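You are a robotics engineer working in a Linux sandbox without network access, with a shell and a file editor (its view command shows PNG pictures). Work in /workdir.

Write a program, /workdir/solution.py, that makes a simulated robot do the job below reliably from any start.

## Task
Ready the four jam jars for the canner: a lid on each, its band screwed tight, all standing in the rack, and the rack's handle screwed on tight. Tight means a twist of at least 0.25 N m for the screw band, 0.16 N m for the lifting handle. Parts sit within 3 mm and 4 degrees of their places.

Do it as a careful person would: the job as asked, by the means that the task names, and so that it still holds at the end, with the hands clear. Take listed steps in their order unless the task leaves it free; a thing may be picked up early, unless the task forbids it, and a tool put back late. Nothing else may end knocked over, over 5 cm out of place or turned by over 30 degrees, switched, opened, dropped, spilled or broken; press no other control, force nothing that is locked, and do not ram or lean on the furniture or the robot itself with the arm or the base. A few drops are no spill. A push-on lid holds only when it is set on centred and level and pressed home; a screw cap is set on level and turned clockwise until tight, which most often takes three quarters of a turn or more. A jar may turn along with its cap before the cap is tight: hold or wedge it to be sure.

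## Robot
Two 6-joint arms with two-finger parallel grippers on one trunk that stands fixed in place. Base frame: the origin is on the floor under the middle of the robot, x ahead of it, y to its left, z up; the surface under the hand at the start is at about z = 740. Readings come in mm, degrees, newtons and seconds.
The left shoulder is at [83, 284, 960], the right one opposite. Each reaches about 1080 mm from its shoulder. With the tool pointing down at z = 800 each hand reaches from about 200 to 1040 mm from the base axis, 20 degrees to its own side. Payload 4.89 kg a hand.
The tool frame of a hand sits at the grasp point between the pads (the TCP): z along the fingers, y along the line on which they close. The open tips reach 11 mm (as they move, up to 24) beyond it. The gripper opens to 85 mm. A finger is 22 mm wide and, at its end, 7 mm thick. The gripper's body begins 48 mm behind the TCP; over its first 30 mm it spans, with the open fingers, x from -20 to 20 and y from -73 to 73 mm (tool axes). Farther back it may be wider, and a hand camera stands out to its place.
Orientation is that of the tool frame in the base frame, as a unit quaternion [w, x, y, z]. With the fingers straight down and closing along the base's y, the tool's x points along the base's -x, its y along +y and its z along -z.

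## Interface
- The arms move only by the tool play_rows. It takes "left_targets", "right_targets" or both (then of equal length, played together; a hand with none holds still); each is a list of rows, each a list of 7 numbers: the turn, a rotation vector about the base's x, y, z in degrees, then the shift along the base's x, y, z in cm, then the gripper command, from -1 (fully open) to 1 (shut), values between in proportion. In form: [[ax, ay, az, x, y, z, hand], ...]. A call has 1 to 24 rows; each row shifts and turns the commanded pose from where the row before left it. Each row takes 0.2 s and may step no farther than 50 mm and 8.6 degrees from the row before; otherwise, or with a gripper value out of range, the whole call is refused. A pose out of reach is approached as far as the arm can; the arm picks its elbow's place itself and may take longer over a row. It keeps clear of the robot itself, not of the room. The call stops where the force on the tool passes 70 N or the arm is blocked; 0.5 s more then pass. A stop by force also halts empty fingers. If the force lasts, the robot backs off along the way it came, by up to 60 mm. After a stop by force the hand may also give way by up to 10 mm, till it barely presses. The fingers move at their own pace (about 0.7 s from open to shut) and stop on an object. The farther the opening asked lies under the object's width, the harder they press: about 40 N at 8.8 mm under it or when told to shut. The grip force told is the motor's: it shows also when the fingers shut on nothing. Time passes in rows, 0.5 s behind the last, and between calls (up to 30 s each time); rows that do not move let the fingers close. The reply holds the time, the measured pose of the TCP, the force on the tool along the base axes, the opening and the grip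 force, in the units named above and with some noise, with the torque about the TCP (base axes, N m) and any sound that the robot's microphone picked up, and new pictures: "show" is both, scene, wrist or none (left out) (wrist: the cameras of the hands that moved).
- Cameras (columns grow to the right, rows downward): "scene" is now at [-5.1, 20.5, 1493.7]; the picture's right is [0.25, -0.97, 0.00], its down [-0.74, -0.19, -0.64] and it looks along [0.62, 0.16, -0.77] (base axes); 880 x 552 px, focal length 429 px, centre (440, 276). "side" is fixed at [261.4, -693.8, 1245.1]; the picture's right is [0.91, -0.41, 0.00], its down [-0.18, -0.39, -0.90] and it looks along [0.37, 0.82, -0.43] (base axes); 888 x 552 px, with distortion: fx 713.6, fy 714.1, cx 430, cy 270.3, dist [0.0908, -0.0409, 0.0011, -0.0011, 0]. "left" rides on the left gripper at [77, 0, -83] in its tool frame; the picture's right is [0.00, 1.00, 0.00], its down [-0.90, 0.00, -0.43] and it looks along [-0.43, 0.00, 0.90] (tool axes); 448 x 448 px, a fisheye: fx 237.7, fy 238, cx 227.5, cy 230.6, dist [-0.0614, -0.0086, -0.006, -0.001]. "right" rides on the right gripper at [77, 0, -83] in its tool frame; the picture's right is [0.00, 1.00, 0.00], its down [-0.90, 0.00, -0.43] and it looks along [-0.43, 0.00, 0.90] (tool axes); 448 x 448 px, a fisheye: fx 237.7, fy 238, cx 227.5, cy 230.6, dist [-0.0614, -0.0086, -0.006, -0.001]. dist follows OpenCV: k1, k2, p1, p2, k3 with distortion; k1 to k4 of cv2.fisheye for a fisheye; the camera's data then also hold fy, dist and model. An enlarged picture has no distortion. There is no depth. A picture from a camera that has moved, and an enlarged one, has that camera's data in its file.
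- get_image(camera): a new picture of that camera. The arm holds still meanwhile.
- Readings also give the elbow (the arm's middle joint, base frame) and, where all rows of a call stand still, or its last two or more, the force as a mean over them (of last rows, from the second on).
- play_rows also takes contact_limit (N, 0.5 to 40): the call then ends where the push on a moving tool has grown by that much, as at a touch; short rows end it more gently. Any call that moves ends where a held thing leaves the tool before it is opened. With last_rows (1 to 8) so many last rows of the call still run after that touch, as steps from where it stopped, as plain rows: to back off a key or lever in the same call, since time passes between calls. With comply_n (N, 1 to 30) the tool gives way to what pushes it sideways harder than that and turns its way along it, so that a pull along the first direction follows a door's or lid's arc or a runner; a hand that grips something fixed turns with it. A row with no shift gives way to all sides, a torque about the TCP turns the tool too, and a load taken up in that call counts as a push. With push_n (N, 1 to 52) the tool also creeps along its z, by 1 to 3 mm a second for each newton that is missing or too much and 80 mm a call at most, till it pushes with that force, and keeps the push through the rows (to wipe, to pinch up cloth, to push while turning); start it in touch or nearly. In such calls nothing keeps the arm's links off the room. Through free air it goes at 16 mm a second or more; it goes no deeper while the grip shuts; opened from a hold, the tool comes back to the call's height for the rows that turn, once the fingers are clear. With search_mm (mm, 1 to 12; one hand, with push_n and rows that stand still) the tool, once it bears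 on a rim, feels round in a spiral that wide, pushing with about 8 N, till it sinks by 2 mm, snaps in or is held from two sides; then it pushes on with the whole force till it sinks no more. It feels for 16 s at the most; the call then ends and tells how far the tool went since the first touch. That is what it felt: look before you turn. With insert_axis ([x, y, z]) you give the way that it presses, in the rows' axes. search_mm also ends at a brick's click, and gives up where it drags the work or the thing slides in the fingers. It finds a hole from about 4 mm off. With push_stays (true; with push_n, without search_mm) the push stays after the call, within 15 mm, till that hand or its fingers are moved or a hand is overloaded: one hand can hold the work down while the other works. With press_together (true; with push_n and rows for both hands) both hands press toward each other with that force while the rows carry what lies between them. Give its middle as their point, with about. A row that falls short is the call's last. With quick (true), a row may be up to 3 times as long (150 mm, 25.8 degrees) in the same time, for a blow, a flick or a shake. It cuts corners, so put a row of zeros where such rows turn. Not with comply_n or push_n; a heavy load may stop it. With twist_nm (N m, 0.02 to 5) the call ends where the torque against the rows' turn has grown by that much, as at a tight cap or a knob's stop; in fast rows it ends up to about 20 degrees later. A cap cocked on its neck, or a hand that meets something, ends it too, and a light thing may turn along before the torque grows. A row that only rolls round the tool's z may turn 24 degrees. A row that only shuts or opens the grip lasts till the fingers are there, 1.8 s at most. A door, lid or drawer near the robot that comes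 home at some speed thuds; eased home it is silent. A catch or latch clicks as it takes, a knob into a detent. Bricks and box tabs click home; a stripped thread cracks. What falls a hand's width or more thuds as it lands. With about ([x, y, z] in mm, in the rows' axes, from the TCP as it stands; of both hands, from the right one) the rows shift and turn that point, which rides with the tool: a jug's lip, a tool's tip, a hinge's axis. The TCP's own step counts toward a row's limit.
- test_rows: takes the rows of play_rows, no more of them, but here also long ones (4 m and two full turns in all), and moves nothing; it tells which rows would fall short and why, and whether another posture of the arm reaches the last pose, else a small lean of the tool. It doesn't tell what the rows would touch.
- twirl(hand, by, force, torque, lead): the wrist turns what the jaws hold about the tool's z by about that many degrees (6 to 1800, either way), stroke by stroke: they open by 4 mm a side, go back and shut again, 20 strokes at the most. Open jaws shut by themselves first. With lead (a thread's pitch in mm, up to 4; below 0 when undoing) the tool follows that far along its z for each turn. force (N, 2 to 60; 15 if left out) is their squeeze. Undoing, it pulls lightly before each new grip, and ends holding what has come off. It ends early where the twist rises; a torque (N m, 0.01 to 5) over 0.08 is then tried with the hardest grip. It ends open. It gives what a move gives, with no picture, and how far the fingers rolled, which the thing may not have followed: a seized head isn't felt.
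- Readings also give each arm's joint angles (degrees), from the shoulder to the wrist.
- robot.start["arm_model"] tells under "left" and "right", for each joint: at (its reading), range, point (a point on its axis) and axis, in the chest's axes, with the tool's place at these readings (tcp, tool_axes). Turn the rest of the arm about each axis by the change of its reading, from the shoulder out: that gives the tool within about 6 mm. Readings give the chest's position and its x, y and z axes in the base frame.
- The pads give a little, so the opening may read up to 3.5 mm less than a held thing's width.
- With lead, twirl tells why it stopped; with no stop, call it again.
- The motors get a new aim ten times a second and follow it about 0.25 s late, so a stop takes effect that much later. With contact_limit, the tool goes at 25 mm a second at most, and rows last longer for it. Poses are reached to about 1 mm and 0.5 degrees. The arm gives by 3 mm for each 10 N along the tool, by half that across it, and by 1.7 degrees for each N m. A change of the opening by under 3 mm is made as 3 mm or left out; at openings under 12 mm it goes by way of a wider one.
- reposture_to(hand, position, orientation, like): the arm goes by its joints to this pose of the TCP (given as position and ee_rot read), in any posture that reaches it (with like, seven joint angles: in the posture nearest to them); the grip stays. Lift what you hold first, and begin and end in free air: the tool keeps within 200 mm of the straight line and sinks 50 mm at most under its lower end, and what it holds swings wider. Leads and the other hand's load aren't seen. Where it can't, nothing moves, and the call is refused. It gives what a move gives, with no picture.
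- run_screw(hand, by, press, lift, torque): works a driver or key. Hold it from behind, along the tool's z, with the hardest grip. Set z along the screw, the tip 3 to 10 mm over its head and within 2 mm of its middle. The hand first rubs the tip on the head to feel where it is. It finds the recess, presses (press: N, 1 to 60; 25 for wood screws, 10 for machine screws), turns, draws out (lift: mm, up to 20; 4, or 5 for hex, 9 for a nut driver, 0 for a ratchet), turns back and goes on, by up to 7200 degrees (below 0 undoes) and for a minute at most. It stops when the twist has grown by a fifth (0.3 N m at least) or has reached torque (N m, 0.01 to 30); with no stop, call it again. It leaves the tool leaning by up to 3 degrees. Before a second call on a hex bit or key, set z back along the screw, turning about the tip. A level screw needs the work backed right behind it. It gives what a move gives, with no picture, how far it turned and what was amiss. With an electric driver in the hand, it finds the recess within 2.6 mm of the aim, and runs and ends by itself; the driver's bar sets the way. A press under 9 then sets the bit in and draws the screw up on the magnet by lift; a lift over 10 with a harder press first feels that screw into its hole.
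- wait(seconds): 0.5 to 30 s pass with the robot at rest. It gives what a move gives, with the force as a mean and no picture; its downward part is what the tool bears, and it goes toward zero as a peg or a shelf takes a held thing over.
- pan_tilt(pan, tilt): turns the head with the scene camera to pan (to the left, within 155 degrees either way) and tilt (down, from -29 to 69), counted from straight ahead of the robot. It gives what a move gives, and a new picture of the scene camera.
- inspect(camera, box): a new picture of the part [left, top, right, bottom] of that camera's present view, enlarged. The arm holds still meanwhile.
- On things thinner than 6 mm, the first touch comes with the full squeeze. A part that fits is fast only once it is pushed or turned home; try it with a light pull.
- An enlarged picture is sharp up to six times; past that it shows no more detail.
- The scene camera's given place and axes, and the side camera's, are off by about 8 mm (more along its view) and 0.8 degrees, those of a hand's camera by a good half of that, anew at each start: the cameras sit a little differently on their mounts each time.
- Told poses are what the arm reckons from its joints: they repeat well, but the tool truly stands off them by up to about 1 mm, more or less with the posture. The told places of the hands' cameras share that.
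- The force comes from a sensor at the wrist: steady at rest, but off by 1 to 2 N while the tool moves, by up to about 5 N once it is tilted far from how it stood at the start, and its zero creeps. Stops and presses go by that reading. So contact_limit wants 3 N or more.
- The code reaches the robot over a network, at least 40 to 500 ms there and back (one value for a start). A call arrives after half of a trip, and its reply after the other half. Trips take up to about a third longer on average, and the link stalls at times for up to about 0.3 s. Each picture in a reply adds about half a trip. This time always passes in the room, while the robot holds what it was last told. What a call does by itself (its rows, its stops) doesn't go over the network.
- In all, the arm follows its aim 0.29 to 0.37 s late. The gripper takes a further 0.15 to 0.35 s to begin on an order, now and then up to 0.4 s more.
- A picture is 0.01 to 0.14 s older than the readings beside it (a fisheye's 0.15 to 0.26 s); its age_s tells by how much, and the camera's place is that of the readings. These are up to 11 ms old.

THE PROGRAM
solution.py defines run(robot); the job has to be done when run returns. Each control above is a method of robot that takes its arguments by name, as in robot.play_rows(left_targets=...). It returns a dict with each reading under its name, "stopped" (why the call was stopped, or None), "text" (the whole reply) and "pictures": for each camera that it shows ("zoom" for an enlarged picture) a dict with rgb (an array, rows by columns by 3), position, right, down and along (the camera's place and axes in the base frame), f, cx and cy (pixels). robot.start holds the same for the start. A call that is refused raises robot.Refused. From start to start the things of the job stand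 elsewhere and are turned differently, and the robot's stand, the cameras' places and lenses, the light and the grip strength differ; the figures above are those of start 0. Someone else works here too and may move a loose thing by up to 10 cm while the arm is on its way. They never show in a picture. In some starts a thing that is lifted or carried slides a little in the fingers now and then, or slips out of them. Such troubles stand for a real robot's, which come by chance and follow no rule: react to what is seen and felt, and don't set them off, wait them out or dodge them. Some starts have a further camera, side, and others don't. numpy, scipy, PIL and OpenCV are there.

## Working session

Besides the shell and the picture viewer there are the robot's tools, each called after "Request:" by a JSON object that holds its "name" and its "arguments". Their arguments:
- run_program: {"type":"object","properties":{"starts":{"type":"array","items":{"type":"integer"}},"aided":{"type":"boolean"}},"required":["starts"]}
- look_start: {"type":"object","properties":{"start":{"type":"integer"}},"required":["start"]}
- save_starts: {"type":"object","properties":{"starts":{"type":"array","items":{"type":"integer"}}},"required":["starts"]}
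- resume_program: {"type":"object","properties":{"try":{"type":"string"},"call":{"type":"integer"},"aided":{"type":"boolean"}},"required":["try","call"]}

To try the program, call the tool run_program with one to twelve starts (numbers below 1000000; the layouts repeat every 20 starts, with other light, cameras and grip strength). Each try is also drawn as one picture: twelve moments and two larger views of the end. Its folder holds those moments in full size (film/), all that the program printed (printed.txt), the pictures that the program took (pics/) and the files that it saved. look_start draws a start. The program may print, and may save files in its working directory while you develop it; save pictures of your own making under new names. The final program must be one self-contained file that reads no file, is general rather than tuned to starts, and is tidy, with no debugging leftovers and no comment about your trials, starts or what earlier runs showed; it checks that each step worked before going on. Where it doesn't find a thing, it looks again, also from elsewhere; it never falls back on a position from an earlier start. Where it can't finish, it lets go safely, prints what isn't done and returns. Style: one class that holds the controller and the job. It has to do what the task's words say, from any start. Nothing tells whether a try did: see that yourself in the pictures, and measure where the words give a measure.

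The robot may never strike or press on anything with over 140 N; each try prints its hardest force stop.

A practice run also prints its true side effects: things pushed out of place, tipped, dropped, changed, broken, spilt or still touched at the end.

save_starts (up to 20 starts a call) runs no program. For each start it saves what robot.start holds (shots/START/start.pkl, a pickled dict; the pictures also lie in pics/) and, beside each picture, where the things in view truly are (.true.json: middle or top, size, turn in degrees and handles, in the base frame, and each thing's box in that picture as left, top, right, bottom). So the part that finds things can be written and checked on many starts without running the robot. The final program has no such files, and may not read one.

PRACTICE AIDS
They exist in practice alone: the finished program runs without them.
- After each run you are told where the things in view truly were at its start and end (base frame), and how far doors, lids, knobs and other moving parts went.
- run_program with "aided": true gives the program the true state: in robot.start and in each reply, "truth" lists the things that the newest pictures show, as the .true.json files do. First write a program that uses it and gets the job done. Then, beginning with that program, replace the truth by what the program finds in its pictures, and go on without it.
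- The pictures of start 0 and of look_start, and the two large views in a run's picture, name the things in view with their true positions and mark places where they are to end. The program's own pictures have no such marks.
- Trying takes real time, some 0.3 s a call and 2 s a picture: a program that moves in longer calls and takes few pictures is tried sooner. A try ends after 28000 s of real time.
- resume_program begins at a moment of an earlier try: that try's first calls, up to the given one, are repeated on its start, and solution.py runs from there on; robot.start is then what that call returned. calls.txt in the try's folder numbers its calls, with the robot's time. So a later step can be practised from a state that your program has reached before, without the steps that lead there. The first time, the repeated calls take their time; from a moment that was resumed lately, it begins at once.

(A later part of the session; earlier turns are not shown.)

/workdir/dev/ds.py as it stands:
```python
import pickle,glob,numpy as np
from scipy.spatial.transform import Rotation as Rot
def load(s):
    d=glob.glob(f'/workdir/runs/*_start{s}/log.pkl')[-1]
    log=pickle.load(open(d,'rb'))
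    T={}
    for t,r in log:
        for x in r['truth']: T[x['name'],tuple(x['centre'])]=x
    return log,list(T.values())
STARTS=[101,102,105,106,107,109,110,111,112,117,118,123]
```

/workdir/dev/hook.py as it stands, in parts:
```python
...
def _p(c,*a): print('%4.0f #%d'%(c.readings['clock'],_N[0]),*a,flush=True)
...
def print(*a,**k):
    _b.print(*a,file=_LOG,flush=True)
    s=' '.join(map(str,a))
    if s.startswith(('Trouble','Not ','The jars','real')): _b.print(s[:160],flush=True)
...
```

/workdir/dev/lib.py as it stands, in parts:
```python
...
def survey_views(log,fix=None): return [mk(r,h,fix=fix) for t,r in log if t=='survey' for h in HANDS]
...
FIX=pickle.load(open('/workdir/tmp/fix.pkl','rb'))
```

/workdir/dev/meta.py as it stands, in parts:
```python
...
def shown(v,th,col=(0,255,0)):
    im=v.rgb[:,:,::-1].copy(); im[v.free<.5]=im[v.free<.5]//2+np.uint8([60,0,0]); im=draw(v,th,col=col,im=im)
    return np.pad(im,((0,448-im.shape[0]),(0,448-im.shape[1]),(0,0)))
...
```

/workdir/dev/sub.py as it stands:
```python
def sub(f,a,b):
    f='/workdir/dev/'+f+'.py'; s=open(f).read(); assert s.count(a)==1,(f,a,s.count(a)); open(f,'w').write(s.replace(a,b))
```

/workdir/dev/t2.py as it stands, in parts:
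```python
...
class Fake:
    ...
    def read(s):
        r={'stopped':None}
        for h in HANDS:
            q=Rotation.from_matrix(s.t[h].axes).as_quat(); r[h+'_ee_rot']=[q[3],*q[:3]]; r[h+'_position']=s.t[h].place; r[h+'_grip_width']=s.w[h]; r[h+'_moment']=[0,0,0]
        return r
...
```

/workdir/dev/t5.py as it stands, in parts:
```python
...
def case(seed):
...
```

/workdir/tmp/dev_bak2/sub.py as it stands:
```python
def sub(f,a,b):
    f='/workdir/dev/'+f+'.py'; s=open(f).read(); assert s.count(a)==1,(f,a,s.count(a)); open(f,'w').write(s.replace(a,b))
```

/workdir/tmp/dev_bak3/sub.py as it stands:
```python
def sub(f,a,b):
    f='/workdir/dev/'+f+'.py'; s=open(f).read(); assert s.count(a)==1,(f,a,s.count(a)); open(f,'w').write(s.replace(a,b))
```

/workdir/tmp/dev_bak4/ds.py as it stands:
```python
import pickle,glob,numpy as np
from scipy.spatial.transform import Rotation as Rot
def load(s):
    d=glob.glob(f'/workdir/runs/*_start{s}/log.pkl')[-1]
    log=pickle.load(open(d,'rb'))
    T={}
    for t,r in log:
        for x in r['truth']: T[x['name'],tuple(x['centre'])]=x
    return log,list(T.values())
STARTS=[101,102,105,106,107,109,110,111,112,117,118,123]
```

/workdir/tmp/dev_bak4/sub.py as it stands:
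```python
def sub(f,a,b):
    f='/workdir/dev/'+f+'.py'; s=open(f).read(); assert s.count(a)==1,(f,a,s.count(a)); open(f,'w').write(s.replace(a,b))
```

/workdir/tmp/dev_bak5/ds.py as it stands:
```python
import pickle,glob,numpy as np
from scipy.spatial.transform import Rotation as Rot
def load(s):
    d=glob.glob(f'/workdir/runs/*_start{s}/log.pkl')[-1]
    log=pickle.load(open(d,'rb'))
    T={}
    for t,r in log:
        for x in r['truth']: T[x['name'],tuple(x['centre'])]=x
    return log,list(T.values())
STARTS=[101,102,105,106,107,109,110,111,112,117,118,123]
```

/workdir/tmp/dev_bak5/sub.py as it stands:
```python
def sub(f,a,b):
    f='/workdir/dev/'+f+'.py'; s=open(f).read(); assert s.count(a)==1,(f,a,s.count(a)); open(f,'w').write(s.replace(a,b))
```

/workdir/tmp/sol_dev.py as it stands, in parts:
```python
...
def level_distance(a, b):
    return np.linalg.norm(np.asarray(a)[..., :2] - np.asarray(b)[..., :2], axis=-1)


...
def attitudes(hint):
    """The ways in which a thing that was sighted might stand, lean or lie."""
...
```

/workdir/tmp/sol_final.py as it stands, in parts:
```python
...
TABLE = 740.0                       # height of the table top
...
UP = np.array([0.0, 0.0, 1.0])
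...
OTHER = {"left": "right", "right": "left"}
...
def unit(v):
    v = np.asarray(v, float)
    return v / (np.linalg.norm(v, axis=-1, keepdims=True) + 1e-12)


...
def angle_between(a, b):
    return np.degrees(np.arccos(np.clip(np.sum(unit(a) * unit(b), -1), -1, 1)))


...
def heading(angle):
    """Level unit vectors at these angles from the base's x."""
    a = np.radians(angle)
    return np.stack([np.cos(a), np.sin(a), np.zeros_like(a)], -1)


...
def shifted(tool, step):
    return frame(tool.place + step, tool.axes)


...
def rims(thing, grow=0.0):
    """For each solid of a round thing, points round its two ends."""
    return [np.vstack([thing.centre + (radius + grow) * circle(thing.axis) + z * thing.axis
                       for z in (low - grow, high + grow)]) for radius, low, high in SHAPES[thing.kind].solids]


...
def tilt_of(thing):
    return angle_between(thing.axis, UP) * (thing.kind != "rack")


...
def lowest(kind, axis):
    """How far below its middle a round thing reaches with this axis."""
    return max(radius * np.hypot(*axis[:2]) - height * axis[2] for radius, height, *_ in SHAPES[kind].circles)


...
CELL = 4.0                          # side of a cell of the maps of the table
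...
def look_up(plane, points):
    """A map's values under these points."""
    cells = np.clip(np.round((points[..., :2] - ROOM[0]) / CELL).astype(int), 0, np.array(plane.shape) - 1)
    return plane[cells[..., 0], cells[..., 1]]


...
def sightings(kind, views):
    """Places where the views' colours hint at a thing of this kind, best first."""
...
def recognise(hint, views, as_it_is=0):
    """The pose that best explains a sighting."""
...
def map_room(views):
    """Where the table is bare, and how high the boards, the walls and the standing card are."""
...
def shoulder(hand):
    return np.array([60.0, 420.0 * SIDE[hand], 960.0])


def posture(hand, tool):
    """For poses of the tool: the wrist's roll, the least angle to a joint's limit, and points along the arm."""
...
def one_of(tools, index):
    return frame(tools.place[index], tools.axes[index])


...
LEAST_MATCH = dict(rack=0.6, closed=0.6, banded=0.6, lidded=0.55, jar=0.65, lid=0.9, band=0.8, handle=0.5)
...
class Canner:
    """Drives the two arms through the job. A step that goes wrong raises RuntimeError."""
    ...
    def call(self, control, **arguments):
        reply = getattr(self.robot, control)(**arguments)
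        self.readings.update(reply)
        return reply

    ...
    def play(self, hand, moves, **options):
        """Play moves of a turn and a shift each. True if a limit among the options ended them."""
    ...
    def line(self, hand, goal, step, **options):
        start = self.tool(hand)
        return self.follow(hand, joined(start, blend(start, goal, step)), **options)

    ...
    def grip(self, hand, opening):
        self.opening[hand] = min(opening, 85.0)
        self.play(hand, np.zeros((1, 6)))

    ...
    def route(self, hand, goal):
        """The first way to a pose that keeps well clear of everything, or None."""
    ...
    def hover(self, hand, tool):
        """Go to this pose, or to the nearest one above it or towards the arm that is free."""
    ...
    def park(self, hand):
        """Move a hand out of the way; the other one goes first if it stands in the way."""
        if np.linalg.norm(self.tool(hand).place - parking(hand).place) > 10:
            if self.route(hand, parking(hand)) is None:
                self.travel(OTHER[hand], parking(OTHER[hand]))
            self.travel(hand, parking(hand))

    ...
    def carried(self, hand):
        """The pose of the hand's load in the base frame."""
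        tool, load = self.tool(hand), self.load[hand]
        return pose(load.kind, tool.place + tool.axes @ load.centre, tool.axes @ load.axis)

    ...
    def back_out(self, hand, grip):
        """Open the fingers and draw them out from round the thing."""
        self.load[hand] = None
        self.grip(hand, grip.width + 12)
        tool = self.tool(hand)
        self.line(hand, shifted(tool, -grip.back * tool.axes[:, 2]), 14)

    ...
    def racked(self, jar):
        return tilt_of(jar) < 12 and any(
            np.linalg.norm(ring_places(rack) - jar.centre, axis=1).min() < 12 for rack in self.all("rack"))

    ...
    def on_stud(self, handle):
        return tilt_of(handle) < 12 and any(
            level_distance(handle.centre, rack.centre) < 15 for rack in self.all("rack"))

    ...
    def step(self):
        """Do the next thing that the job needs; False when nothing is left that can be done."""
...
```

```bash
cd /workdir; python3 - <<'E'
import sys; sys.path.insert(0,'dev')
from sub import sub
sub('p5',"np.abs(body[..., 1]) - 300, body[..., 2] - 1000))","np.abs(body[..., 1]) - 300, body[..., 2] - 935))")
sub('p6',"""    def travel(self, hand, goal):
        path = self.route(hand, goal)
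        if path is None:
""","""    def sidestep(self, hand):
        \"\"\"Edge away on the level from what is nearest, if that gains room.\"\"\"
        tool, steps = self.tool(hand), 12 * heading(np.arange(0, 360, 30))
        gaps = np.array([self.gaps(hand, shifted(tool, count * steps)) for count in range(4)])
        gain = np.where(gaps.min(0) > gaps[0] - 1, gaps[3] - gaps[0], 0)
        if gain.max() > 3:
            self.line(hand, shifted(tool, 3 * steps[np.argmax(gain)]), 9)

    def travel(self, hand, goal):
        path = self.route(hand, goal)
        if path is None:
            self.sidestep(hand)
            path = self.route(hand, goal)
        if path is None:
""")
sub('p6',"""        gaps = self.gaps(giver, shifted(gives, -(held.back + 70) * shown.axis))
""","""        self.travel(giver, shifted(self.tool(giver), 130 * UP))
        gaps = self.gaps(giver, shifted(gives, -(held.back + 70) * shown.axis))
""")
sub('p6',"""        beside = [other for other in self.things if other.kind != "rack"
                  and level_distance""","""        beside = [other for other in self.things if other.kind != "rack" and not self.racked(other)
                  and level_distance""")
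sub('p6',"self.travel(giver, shifted(self.tool(giver), 130 * UP))","self.hover(giver, shifted(self.tool(giver), 130 * UP))")
E
(timeout 570 sh -c "python3 dev/t5.py lid x 20 48 61 68; python3 dev/t5.py band x 42 52 54 73; python3 dev/t5.py handle 0 70" > tmp/o1 2>&1 & timeout 570 sh -c "python3 dev/t5.py closed 0 60; python3 dev/t5.py jar 0 40" > tmp/o2 2>&1; wait); cat tmp/o1 tmp/o2
```

```text
68 st 112 lid lean t158 [ 485. -356.  762.] next to handle 1 FAIL the left hand has no room to look ASIDE lid [l w48 tilt34]  1s
lid 3 of 4
42 st 110 band lean t63 [340.  69. 769.] next to rack 0 FAIL the band cannot be reached ASIDE band  2s
band 3 of 4
6 st 110 handle lean t57 [422. -12. 783.] next to closed 0 FAIL the left hand has no room to look ASIDE handle [l w10 tilt2]  5s
24 st 101 handle lie t88 [581. -14. 754.] next to rack 7 FAIL the handle cannot be reached ASIDE handle  3s
26 st 105 handle lean t38 [573.  46. 795.] next to closed 0 FAIL the left hand has no room to look ASIDE handle  2s
35 st 123 handle lean t55 [670. 194. 784.] next to closed 2 FAIL the left hand has no free way ASIDE handle [l w10 tilt24]  6s
45 st 117 handle lean t55 [746. 109. 784.] next to closed 1 FAIL the right hand has no room to look ASIDE handle [r w10 tilt15]  3s
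52 st 107 handle lie t88 [740. 233. 754.] next to rack 4 FAIL the handle cannot be reached ASIDE handle  2s
handle 64 of 70
3 st 106 closed lie t90 [737.  10. 778.] next to post 4 FAIL the right hand has no room to look ASIDE closed [r w56 tilt33]  2s
29 st 109 closed lie t90 [459. 104. 769.] next to rack 1 FAIL the closed jar cannot be reached ASIDE closed  2s
42 st 110 closed lie t90 [419. -11. 769.] next to rack 5 FAIL the closed jar cannot be reached ASIDE closed  2s
closed 57 of 60
4 st 107 jar lie t90 [810. 227. 768.] next to rack 0 FAIL the jar cannot be reached ASIDE jar  2s
13 st 102 jar lie t90 [467. 100. 768.] next to rack 13 FAIL the jar cannot be reached ASIDE jar  3s
29 st 109 jar lie t90 [598. 318. 768.] next to rack 3 FAIL the jar cannot be reached ASIDE jar  2s
31 st 111 jar lie t90 [721. 151. 768.] next to rack 24 FAIL the right hand has no room to look ASIDE jar [l w56 tilt20] [r w56 tilt45]  8s
33 st 117 jar lie t90 [508. 133. 768.] next to rack 4 FAIL the left hand has no room to look ASIDE jar [r w56 tilt0] [l w56 tilt45]  8s
37 st 102 jar lie t90 [479. 119. 768.] next to rack 7 FAIL the jar cannot be reached ASIDE jar  3s
38 st 105 jar lean t68 [553. 229. 778.] next to rack 0 FAIL the jar cannot be reached ASIDE jar  3s
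jar 33 of 40
```

```bash
cd /workdir; cat > dev/c35.py <<'E'
import sys,traceback; a=sys.argv[1:]; sys.argv=['x',a[0]]; __name__='x'
exec(open('/workdir/dev/t5.py').read())
for seed in map(int,a[1:]):
    c,t,st,*r=case(seed); print('CASE',seed,st,t.centre,t.axis,r,'station',c.station)
    try:
        for _ in range(6): c.step()
    except RuntimeError as e:
        print(e,[x.name for x in traceback.extract_tb(e.__traceback__)])
        tb=e.__traceback__
        while tb.tb_next: tb=tb.tb_next
        l=tb.tb_frame.f_locals
        if 'tools' in l:
            h=l['hand']; print(l['tool'].place,l['tool'].axes.round(2).tolist(),'now',c.tool(h).place,'other',c.tool(OTHER[h]).place,'\n',c.gaps(h,l['tools']).round(),'\n',posture(h,l['tools']).margin.round())
E
python3 dev/c35.py lid 68; python3 dev/c35.py handle 6 26 35 45; python3 dev/c35.py closed 3; python3 dev/c35.py jar 31 33
```

```text
CASE 68 112 [ 485.22 -356.29  762.25] [ 0.38  0.07 -0.92] ['lean', 157.54748627091962, 'handle', np.float64(0.8429711193466574)] station [308.  -2. 740.]
ASIDE lid [l w48 tilt34] the left hand has no room to look ['<module>', 'step', 'put_on', 'bring', 'set_aside', 'set_aside', 'move_away', 'turn_over', 'hover']
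[ 475.01 -358.19  947.03] [[-0.81, -0.18, 0.56], [-0.15, 0.98, 0.1], [-0.57, 0.0, -0.82]] now [ 475.01 -358.19  817.03] other [ 390. -400. 1010.] 
 [ -94.  -80. -104. -113. -107. -126.  -78. -106.  -50. -151. -141.  -50. -145. -139.  -65.  -89.  -50. -113. -161. -153.  -50. -135.  -34.  -52.  -50.  -68. -111.  -70.] 
 [ 31.  39.  18.  28.  37.  14.  45.  45. -12.  23.  33. -12.   5.  41.  45.  45. -12.  45.  12.  25. -12.  34.  45.  45. -12.  45.  45.  45.]
CASE 6 110 [421.86 -11.95 782.56] [-0.26  0.8   0.54] ['lean', 57.20267513531455, 'closed', np.float64(0.23481435986250787)] station [308. -66. 740.]
ASIDE handle [l w10 tilt2] the left hand has no room to look ['<module>', 'step', 'fit_handle', 'set_aside', 'set_aside', 'move_away', 'put_down', 'leave', 'hover']
[619.77  -9.53 857.04] [[0.29, 0.87, 0.41], [0.5, -0.5, 0.71], [0.82, -0.0, -0.57]] now [646.4   36.58 819.76] other [ 390. -400. 1010.] 
 [6. 5. 6. 6. 5. 6. 5. 5. 7. 6. 5. 7. 6. 5. 4. 4. 7. 4. 6. 5. 6. 5. 1. 3. 7. 3. 4. 3.] 
 [25. 25. 25. 25. 25. 25. 25. 25. 25. 25. 25. 25. 25. 25. 25. 25. 25. 25. 25. 25. 25. 25. 25. 25. 25. 25. 25. 25.]
CASE 26 105 [573.14  46.21 795.06] [-0.35  0.51  0.78] ['lean', 38.34091020287872, 'closed', np.float64(0.4880164547491077)] station [400. -38. 740.]
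ASIDE handle the left hand has no room to look ['<module>', 'step', 'fit_handle', 'set_aside', 'set_aside', 'move_away', 'fetch', 'view_point', 'hover']
[505.94  -3.52 868.54] [[-0.0, 0.8, 0.61], [0.89, -0.28, 0.37], [0.46, 0.54, -0.7]] now [ 390.  400. 1010.] other [ 390. -400. 1010.] 
 [-0. -1. -0. -0. -1. -0. -1. -1. -0. -0. -1. -0. -0. -1. -1. -1. -0. -1. -0. -1. -0. -1. -1. -1. -0. -1. -1. -1.] 
 [34. 34. 34. 34. 34. 34. 34. 34. 34. 34. 34. 34. 34. 34. 28. 29. 34. 31. 34. 34. 34. 34. 20. 21. 34. 23. 34. 27.]
CASE 35 123 [670.07 193.69 784.13] [-0.27  0.78  0.57] ['lean', 55.19939420549, 'closed', np.float64(1.504979470314705)] station [404.  -2. 740.]
ASIDE handle [l w10 tilt24] the left hand has no free way ['<module>', 'step', 'fit_handle', 'set_aside', 'set_aside', 'move_away', 'put_down', 'hover', 'travel']
CASE 45 117 [745.74 109.15 784.43] [ 0.08 -0.81  0.58] ['lean', 54.807180021448346, 'closed', np.float64(1.351022262803486)] station [308.  -2. 740.]
ASIDE handle [r w10 tilt15] the right hand has no room to look ['<module>', 'step', 'fit_handle', 'set_aside', 'set_aside', 'move_away', 'put_down', 'leave', 'hover']
[283.89 203.63 894.76] [[0.61, -0.5, 0.61], [-0.35, -0.87, -0.35], [0.71, -0.0, -0.71]] now [323.7  180.65 848.8 ] other [ 390.  400. 1010.] 
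 [-22. -18. -24. -40. -38. -42. -19. -40. -17. -56. -57. -35. -59. -62. -21. -42. -50. -63. -62. -65. -61. -72. -14. -28. -62. -47. -74. -56.] 
 [34. 34. 34. 34. 34. 34. 35. 35. 34. 34. 34. 34. 34. 35. 35. 35. 34. 35. 34. 34. 34. 35. 35. 35. 34. 35. 35. 35.]
CASE 3 106 [736.92   9.63 777.6 ] [ 0.69 -0.72  0.  ] ['lie', 90, 'post', np.float64(3.528578582550569)] station [544.  -2. 740.]
ASIDE closed [r w56 tilt33] the right hand has no room to look ['<module>', 'step', 'to_rack', 'bring', 'set_aside', 'set_aside', 'move_away', 'put_down', 'leave', 'hover']
[429.32 184.73 849.55] [[0.48, -0.26, 0.84], [-0.13, -0.97, -0.22], [0.87, -0.0, -0.5]] now [483.69 170.16 817.05] other [ 390.  400. 1010.] 
 [-20. -32.  -5.  -6. -13.   6. -44. -18.  12.  11.  11.  12.  12.  11. -48. -18.  12.  11.  11.  11.   8.  11. -47. -17. -14.  11.  11.  11.] 
 [20. 20. 20. 20. 20. 20. 20. 20. 20. 20. 20. 20. 20. 20. 19. 19. 20. 19. 20. 20. 20. 20. 19. 19. 20. 19. 19. 19.]
CASE 31 111 [720.97 150.96 767.8 ] [0.97 0.25 0.  ] ['lie', 90, 'rack', np.float64(24.123233404896332)] station [308.  -2. 740.]
ASIDE jar [l w56 tilt20] [r w56 tilt45] the right hand has no room to look ['<module>', 'step', 'to_station', 'put_down', 'leave', 'hover']
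[260.24  80.73 884.52] [[-0.35, 0.87, 0.35], [0.61, 0.5, -0.61], [-0.71, -0.0, -0.71]] now [283.22  40.92 838.56] other [ 390.  400. 1010.] 
 [  4.  -0.   8.   3.   4.  -3. -10.  -5.   8.  -8.  -7.  -3. -11.  -7. -20. -14. -11.  -1. -13. -17. -15. -18. -38. -26. -46.   6. -11.  10.] 
 [32. 32. 32. 32. 32. 32. 32. 32. 32. 32. 32. 32. 32. 32. 32. 32. 32. 32. 32. 32. 32. 32. 32. 32. 32. 32. 32. 32.]
CASE 33 117 [507.82 132.53 767.8 ] [0.95 0.31 0.  ] ['lie', 90, 'rack', np.float64(3.6286546744948875)] station [308.  -2. 740.]
ASIDE jar [r w56 tilt0] [l w56 tilt45] the left hand has no room to look ['<module>', 'step', 'to_station', 'put_down', 'leave', 'hover']
[260.24 -84.73 884.52] [[-0.35, -0.87, 0.35], [-0.61, 0.5, 0.61], [-0.71, -0.0, -0.71]] now [283.22 -44.92 838.56] other [ 390. -400. 1010.] 
 [  4.  -0.   7.   0.   4.  -5. -10.  -5.   8.  -9.  -8.  -4. -13.  -9. -20. -13. -12.  -3. -13. -18. -17. -19. -38. -26. -48.   6. -13.   7.] 
 [32. 32. 32. 32. 32. 32. 32. 32. 32. 32. 32. 32. 32. 32. 32. 32. 32. 32. 32. 32. 32. 32. 32. 32. 32. 32. 32. 32.]
```

```bash
cd /workdir; python3 - <<'E'
import sys; sys.path.insert(0,'dev')
from sub import sub
sub('p6',"self.hover(giver, shifted(self.tool(giver), 130 * UP))","self.park(giver)")
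sub('p6','''        """Go to this pose, or to the nearest one above it or towards the arm that is free."""
        inward = unit((shoulder(hand) - tool.place) * [1, 1, 0])
        steps = np.array([pull * inward + lift * UP
                          for pull in (0, 25, 50, 90, 140, -30, -70) for lift in (0, 30, 70, 130)])
        tools = shifted(tool, steps[np.argsort(np.linalg.norm(steps, axis=1))])
        free = (self.gaps(hand, tools) > 12) & (posture(hand, tools).margin > 0)
        if not free.any():
            raise RuntimeError(f"the {hand} hand has no room to look")
        self.travel(hand, one_of(tools, np.argmax(free)))
''','''        """Go to this pose, or to the nearest one above or beside it that is free."""
        inward = unit((shoulder(hand) - tool.place) * [1, 1, 0])
        asides = [pull * inward for pull in (0, 25, 50, 90, 140, -30, -70)] + list(75 * heading([0, 90, 180, 270]))
        steps = np.array([aside + lift * UP for aside in asides for lift in (0, 30, 70, 130)])
        tools = shifted(tool, steps[np.argsort(np.linalg.norm(steps, axis=1))])
        gaps = np.where(posture(hand, tools).margin > 0, self.gaps(hand, tools), -50)
        if gaps.max() < 2:
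            raise RuntimeError(f"the {hand} hand has no room to look")
        self.travel(hand, one_of(tools, np.argmax(gaps > min(12, gaps.max() - 1))))
''')
sub('p5',"""    for ball in np.moveaxis(links[:, :5], 1, 0):
        own = np.linalg.norm(body[:, :len(points) - 3] - ball[:, None], axis=-1) - 44
        gap[:, :len(points) - 3] = np.minimum(gap[:, :len(points) - 3], own)
    # The table's height is known well, so that a little room over it counts for more.
    over = body[..., 2] - look_up(room.floor, body)
""","""    # The table and the hand's own forearm are known well, so that a little room there counts for more.
    over, front = body[..., 2] - look_up(room.floor, body), len(points) - 3
    for ball in np.moveaxis(links[:, :5], 1, 0):
        over[:, :front] = np.minimum(over[:, :front], np.linalg.norm(body[:, :front] - ball[:, None], axis=-1) - 42)
""")
sub('p5',"# The robot's trunk, the other hand and its arm, and the hand's own forearm.","# The robot's trunk, the other hand and its arm.")
E
python3 dev/c35.py lid 68; python3 dev/c35.py handle 6 26 35 45; python3 dev/c35.py closed 3; python3 dev/c35.py jar 31 33
```

```text
CASE 68 112 [ 485.22 -356.29  762.25] [ 0.38  0.07 -0.92] ['lean', 157.54748627091962, 'handle', np.float64(0.8429711193466574)] station [308.  -2. 740.]
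ASIDE lid [l w48 tilt34] the left hand has no free way ['<module>', 'step', 'put_on', 'bring', 'set_aside', 'set_aside', 'move_away', 'turn_over', 'park', 'travel']
CASE 6 110 [421.86 -11.95 782.56] [-0.26  0.8   0.54] ['lean', 57.20267513531455, 'closed', np.float64(0.23481435986250787)] station [308. -66. 740.]
ASIDE handle [l w10 tilt2] [r w32 tilt0] sweep 295 CASE 26 105 [573.14  46.21 795.06] [-0.35  0.51  0.78] ['lean', 38.34091020287872, 'closed', np.float64(0.4880164547491077)] station [400. -38. 740.]
ASIDE handle [l w10 tilt45] [l w32 tilt0] sweep 295 CASE 35 123 [670.07 193.69 784.13] [-0.27  0.78  0.57] ['lean', 55.19939420549, 'closed', np.float64(1.504979470314705)] station [404.  -2. 740.]
ASIDE handle [l w10 tilt24] [r w32 tilt0] sweep 295 CASE 45 117 [745.74 109.15 784.43] [ 0.08 -0.81  0.58] ['lean', 54.807180021448346, 'closed', np.float64(1.351022262803486)] station [308.  -2. 740.]
ASIDE handle [r w10 tilt15] [l w32 tilt0] sweep 295 CASE 3 106 [736.92   9.63 777.6 ] [ 0.69 -0.72  0.  ] ['lie', 90, 'post', np.float64(3.528578582550569)] station [544.  -2. 740.]
ASIDE closed [r w56 tilt33] [l w57 tilt0] ASIDE handle [r w32 tilt0] [l w32 tilt0] sweep 295 CASE 31 111 [720.97 150.96 767.8 ] [0.97 0.25 0.  ] ['lie', 90, 'rack', np.float64(24.123233404896332)] station [308.  -2. 740.]
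ASIDE jar [l w56 tilt20] [r w56 tilt45] [r w48 tilt0] [l w57 tilt18] [r w56 tilt80] [l w57 tilt0] sweep 295 [r w57 tilt0] CASE 33 117 [507.82 132.53 767.8 ] [0.95 0.31 0.  ] ['lie', 90, 'rack', np.float64(3.6286546744948875)] station [308.  -2. 740.]
ASIDE jar [r w56 tilt0] [l w56 tilt45] [r w48 tilt0] [r w57 tilt0] [l w56 tilt80] [r w57 tilt0] sweep 295 [l w57 tilt0] 
```

```bash
cd /workdir; python3 - <<'E'
import sys; sys.path.insert(0,'dev')
from sub import sub
sub('p4',"""    tilts = dict(jar=(0, 17, 35, 60, 90, 180), closed=(0, 17, 35, 60, 90, 180), band=(0, 15, 90, 180), lid=(0, 180),
                 handle=(0,) if hint.centre[2] > TABLE + 60 else (75, 88, 100, 112)).get(kind, (0,))
""","""    tilts = dict(jar=(0, 17, 35, 60, 90, 180), closed=(0, 17, 35, 60, 90, 180), band=(0, 15, 45, 90, 150, 180),
                 lid=(0, 30, 60, 150, 180),
                 handle=(0, 25, 45, 65, 85) if hint.centre[2] > TABLE + 60 else (75, 88, 100, 112)).get(kind, (0,))
""")
sub('p4',"for height in (24, 110)}","for height in (24, 70, 110)}")
sub('p6',"""        least = LEAST_MATCH[thing.kind] * (0.6 if thing.kind == "handle" and self.on_stud(thing) else 1)
""","""        hard = self.on_stud(thing) if thing.kind == "handle" else thing.kind == "lid" and tilt_of(thing) > 15
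        least = LEAST_MATCH[thing.kind] * (0.65 if hard else 1)
""")
sub('p6',"""        load.grip, load.stood = Record(**{**vars(grip), "leans": np.array([lean])}), thing.axis
""","""        load.grip, load.stood, load.stuck = Record(**{**vars(grip), "leans": np.array([lean])}), thing.axis, False
""")
sub('p6',"""        if load:
            self.line(hand, shifted(tool, 30 * UP), 9)
            tilt = 90 * round(angle_between(load.stood, UP) / 90)
""","""        if load and load.stuck:
            bottom = min(points[:, 2].min() for points in rims(self.carried(hand)))
            self.line(hand, shifted(tool, (TABLE - bottom) * UP), 5, contact_limit=5)
            self.back_out(hand, load.grip)
        elif load:
            load.stuck = True
            self.line(hand, shifted(tool, 30 * UP), 9)
            tilt = 90 * round(angle_between(load.stood, UP) / 90)
""")
E
cat dev/c14.py; cat dev/build.sh
cat > dev/x6.py <<'E'

# ---- practice only: drop things on purpose
_LIMIT=4200
_P=dict(lid=.55,band=.3,jar=.2,closed=.25,handle=.6)
_R=[None]; _LEFT=[7]; _LAST=[None]
_fetch=Canner.fetch
def _f(c,things,goals,support=None):
    if _R[0] is None: _R[0]=np.random.default_rng(int(abs(c.fix['left'].sum())*1e6))
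    h=_fetch(c,things,goals,support); R=_R[0]
    if h and _LEFT[0] and R.random()<_P.get(c.load[h].kind,0)*(.4 if _LAST[0]==c.load[h].kind else 1):
        _LEFT[0]-=1; _LAST[0]=c.load[h].kind
        if R.random()<.45: _drop(c,h,np.zeros((0,6)),np.array([[0,0,0,0,0,3]]*3))
        c.load[h].doomed=R.random()
    elif h: _LAST[0]=None
    return h
Canner.fetch=_f
def _drop(c,h,before,after):
    load=c.load[h]
    rows=[[*map(float,m[:3]),*(float(x)/10 for x in m[3:]),1-2*w/85] for M,w in ((before[-20:],c.opening[h]),(after,load.grip.width+14)) for m in M]
    if len(before)>20: c.play(h,before[:-20])
    c.call('play_rows',**{h+'_targets':rows}); c.opening[h]=load.grip.width+14; c.load[h]=None; c.call('wait',seconds=1.5)
    _p(c,'DROPPED',load.kind,'at',c.tool(h).place)
    raise RuntimeError('test drop of the '+load.kind)
_follow=Canner.follow
def _fo(c,h,path,rest=0,**k):
    if c.load[h] and hasattr(c.load[h],'doomed') and len(path.place)>6 and not k:
        m=np.hstack([Rotation.from_matrix(path.axes[1:]@path.axes[:-1].transpose(0,2,1)).as_rotvec(degrees=True),np.diff(path.place,axis=0)])
        n=int(c.load[h].doomed*(len(m)-3)); _drop(c,h,m[:n],m[n:n+3])
    return _follow(c,h,path,rest,**k)
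Canner.follow=_fo
E
```

```text
exec(open('/workdir/dev/lib.py').read())
for s in [int(a) for a in sys.argv[1:]] or STARTS:
    log,T=load(s); V=survey_views(log,FIX[s]); room=map_room(V); t0=time.time()
    F=identify(V,room,dict(rack=1, closed=0, banded=0, lidded=0, jar=4, lid=4, band=4, handle=1),[]); o=[]
    for th in F:
        t=min((t for t in T if KIND.get(t['name'])==th.kind),key=lambda t:level_distance(th.centre,t['centre'])); d=th.centre-t['centre']+16*UP*(th.kind=='rack')
        tl=angle_between(th.axis,UP)*(th.kind!='rack')
        if np.linalg.norm(d)>5 or abs(tl-t['tilt'])>9: o.append('%s %.2f %s %d/%d'%(th.kind,th.score,d.round(),tl,t['tilt']))
    print(s,len(F),'%.0fs'%(time.time()-t0),o,flush=True)
#!/bin/bash
cd /workdir/dev; (for i in 0 1 2 3 4 5 6; do cat p$i.py; [ $i -lt 6 ] && echo; done; [ "$1" = dev ] && cat hook.py) | python3 -c "
import sys,re
s=sys.stdin.read(); s=re.sub(r'\n{4,}','\n\n\n',s); s=re.sub(r'\n+(# -{20,})',r'\n\n\n\1',s); sys.stdout.write(s.rstrip()+'\n')" > ../solution.py; python3 -m py_compile ../solution.py && wc -l ../solution.py
```

```bash
cd /workdir; python3 -c "
import sys; sys.path.insert(0,'dev')
from ds import *; print(STARTS)"; (timeout 560 python3 dev/c14.py 101 102 105 106 107 109 > tmp/o1 2>&1 & timeout 560 python3 dev/c14.py 110 111 112 117 118 123 > tmp/o2 2>&1; wait); cat tmp/o1 tmp/o2
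```

```text
[101, 102, 105, 106, 107, 109, 110, 111, 112, 117, 118, 123]
101 14 28s []
102 14 28s []
105 14 28s []
106 14 25s ['jar 1.49 [ 2.  3. -5.] 4/0', 'jar 1.38 [ 3.  1. -6.] 3/0', 'band 0.90 [ 0. -0.  1.] 9/0', 'handle 1.07 [ 2. -1. -5.] 0/0']
107 14 30s ['handle 0.71 [350. 658.  10.] 64/109']
109 14 32s []
110 14 30s []
111 14 31s []
112 14 26s []
117 14 26s ['handle 0.99 [-0. -2. -5.] 0/0']
118 14 31s []
123 14 32s []
```

```bash
cd /workdir; cat > dev/c36.py <<'E'
exec(open('/workdir/dev/lib.py').read())
for s in map(int,sys.argv[1:]):
    log,T=load(s); V=survey_views(log,FIX[s]); room=map_room(V); inland=ndimage.distance_transform_edt(room.table)*CELL
    t=[t for t in T if t['name']=='lifting handle'][0]; print(s,t['centre'],t['tilt'])
    H=[h for h in sightings('handle',V) if look_up(room.table,h.centre)]
    for h in sorted(H,key=lambda x:0.25*(look_up(inland,x.centre)<30)-x.score)[:10]:
        r=recognise(h,V); print('  ',h.centre,'%.2f'%h.score,'in %.0f'%look_up(inland,h.centre),'->',r.centre.round(),'t%.0f'%tilt_of(r),'%.2f'%r.score,'TRUE' if np.linalg.norm(r.centre-t['centre'])<10 else '','bottom %.0f'%(r.centre[2]-lowest('handle',r.axis)))
E
python3 dev/c36.py 107 101 & python3 dev/c36.py 117 111 > tmp/o1; wait; cat tmp/o1
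```

```text
107 [703.0, 44.0, 782.0] 109
   [1056.  658.  850.] 0.47 in 76 -> [1012.  668.  835.] t64 0.70  bottom 798
   [1012.  662.  850.] 0.45 in 72 -> [993. 694. 811.] t37 0.49  bottom 755
   [684.  90. 764.] 0.45 in 268 -> [705.  41. 782.] t110 0.68 TRUE bottom 747
   [1088.  694.  810.] 0.44 in 40 -> [1053.  702.  792.] t65 0.71  bottom 756
   [ 900. -610.  850.] 0.39 in 52 -> [ 954. -633.  828.] t71 0.60  bottom 798
   [892. 694. 850.] 0.32 in 40 -> [884. 715. 787.] t37 0.35  bottom 731
   [1040. -646.  850.] 0.31 in 88 -> [ 990. -650.  827.] t67 0.69  bottom 793
   [560. 702. 810.] 0.30 in 32 -> [532. 724. 770.] t67 0.29  bottom 737
   [992. -82. 810.] 0.29 in 36 -> [987. -73. 785.] t27 0.37  bottom 726
   [ 984. -634.  850.] 0.29 in 88 -> [ 954. -610.  845.] t101 0.90  bottom 818
101 [493.0, -40.0, 801.0] 0
   [492. -38. 850.] 0.77 in 300 -> [493. -39. 799.] t0 1.00 TRUE bottom 738
   [ 728. -646.  850.] 0.38 in 65 -> [ 769. -671.  829.] t67 0.60  bottom 795
   [ 236. -390.  850.] 0.37 in 44 -> [ 187. -364.  824.] t67 0.29  bottom 789
   [ 804. -662.  850.] 0.37 in 113 -> [ 798. -709.  808.] t52 0.50  bottom 761
   [ 848. -678.  850.] 0.35 in 79 -> [ 830. -721.  797.] t56 0.55  bottom 754
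   [ 876. -686.  850.] 0.34 in 54 -> [ 841. -656.  837.] t94 0.76  bottom 817
   [240. 202. 850.] 0.33 in 48 -> [190. 243. 825.] t65 0.31  bottom 789
   [ 764. -710.  810.] 0.32 in 56 -> [ 786. -729.  796.] t76 0.77  bottom 770
   [ 836. -730.  810.] 0.32 in 56 -> [ 848. -765.  768.] t55 0.62  bottom 724
   [488. -22. 810.] 0.32 in 296 -> [489. -34. 778.] t1 0.51  bottom 717
117 [631.0, -378.0, 810.0] 0
   [ 632. -386.  850.] 0.62 in 281 -> [ 631. -380.  805.] t1 0.99 TRUE bottom 743
   [ 728. -642.  850.] 0.43 in 79 -> [ 752. -667.  834.] t77 0.79  bottom 810
   [244.  94. 810.] 0.43 in 52 -> [215. 124. 776.] t73 0.25  bottom 747
   [ 928. -714.  850.] 0.42 in 52 -> [ 959. -722.  799.] t29 0.32  bottom 740
   [280.  74. 850.] 0.41 in 84 -> [259. 104. 823.] t45 0.20  bottom 772
   [ 836. -662.  850.] 0.39 in 136 -> [ 823. -711.  809.] t52 0.42  bottom 763
   [ 848. -726.  810.] 0.36 in 118 -> [ 856. -766.  772.] t73 0.53  bottom 744
   [232. 198. 850.] 0.36 in 40 -> [185. 232. 825.] t63 0.25  bottom 787
   [ 768. -714.  810.] 0.34 in 51 -> [ 808. -737.  789.] t71 0.74  bottom 758
   [308. 154. 850.] 0.34 in 116 -> [262. 144. 816.] t48 0.43  bottom 767
111 [686.0, -356.0, 810.0] 0
   [ 684. -366.  850.] 0.55 in 313 -> [ 686. -356.  808.] t1 1.03 TRUE bottom 747
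   [ 232. -374.  850.] 0.40 in 40 -> [ 222. -320.  842.] t85 0.29  bottom 826
   [ 800. -718.  810.] 0.39 in 86 -> [ 829. -723.  795.] t79 0.73  bottom 772
   [232. 206. 850.] 0.37 in 40 -> [188. 241. 828.] t62 0.41  bottom 789
   [ 792. -654.  850.] 0.37 in 119 -> [ 811. -686.  817.] t74 0.71  bottom 790
   [ 724. -638.  850.] 0.35 in 84 -> [ 783. -659.  834.] t75 0.76  bottom 807
   [ 840. -666.  850.] 0.32 in 136 -> [ 839. -706.  805.] t58 0.63  bottom 763
   [304. 658. 810.] 0.30 in 32 -> [310. 679. 778.] t46 0.42  bottom 728
   [ 752. -702.  810.] 0.29 in 57 -> [ 815. -702.  808.] t78 0.76  bottom 784
   [ 932. -722.  850.] 0.29 in 44 -> [ 954. -748.  820.] t13 0.35  bottom 757
```

```bash
cd /workdir; python3 - <<'E'
import sys; sys.path.insert(0,'dev')
from sub import sub
sub('p4',"for height in (24, 70, 110)}","for height in (24, 110)}")
sub('p4','''def attitudes(hint):
    """The ways in which a thing that was sighted might stand, lean or lie."""
    kind = hint.kind
''','''def attitudes(hint, propped):
    """The ways in which a thing that was sighted might stand, lean or lie; a handle high up needs a prop to lean."""
    kind, high = hint.kind, hint.centre[2] > TABLE + 60
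''')
sub('p4',"""                 lid=(0, 30, 60, 150, 180),
                 handle=(0, 25, 45, 65, 85) if hint.centre[2] > TABLE + 60 else (75, 88, 100, 112)).get(kind, (0,))
""","""                 lid=(0, 30, 60, 150, 180),
                 handle=(75, 88, 100, 112) if not high else (0, 25, 45, 65, 85) if propped else (0,)).get(kind, (0,))
""")
sub('p4',"""            if kind not in ("lid", "handle") and hint.centre[2] < TABLE + 60:""","""            if kind not in ("lid", "handle") and not high:""")
sub('p4',"def recognise(hint, views, as_it_is=0):","def recognise(hint, views, as_it_is=0, propped=False):")
sub('p4',"    guesses = attitudes(hint)\n","    guesses = attitudes(hint, propped)\n")
sub('p4',"""                options.append(recognise(hint, views))
""","""                propped = any(jar.kind == "closed" and level_distance(jar.centre, hint.centre) < 110 for jar in found)
                options.append(recognise(hint, views, propped=propped))
""")
sub('p6',"for attempt in range(14):","for attempt in range(16):")
E
(timeout 560 python3 dev/c14.py 101 107 > tmp/o1 2>&1 & timeout 560 python3 dev/c14.py 110 117 > tmp/o2 2>&1; wait); cat tmp/o1 tmp/o2
dev/build.sh dev; cp solution.py tmp/sol_dev.py; cat tmp/sol_dev.py dev/x6.py | sed 's/for attempt in range(16)/for attempt in range(24)/' > solution.py
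```

```text
101 14 23s []
107 14 27s []
110 14 25s []
117 14 24s ['handle 0.99 [-0. -2. -5.] 0/0']
1839 ../solution.py
```

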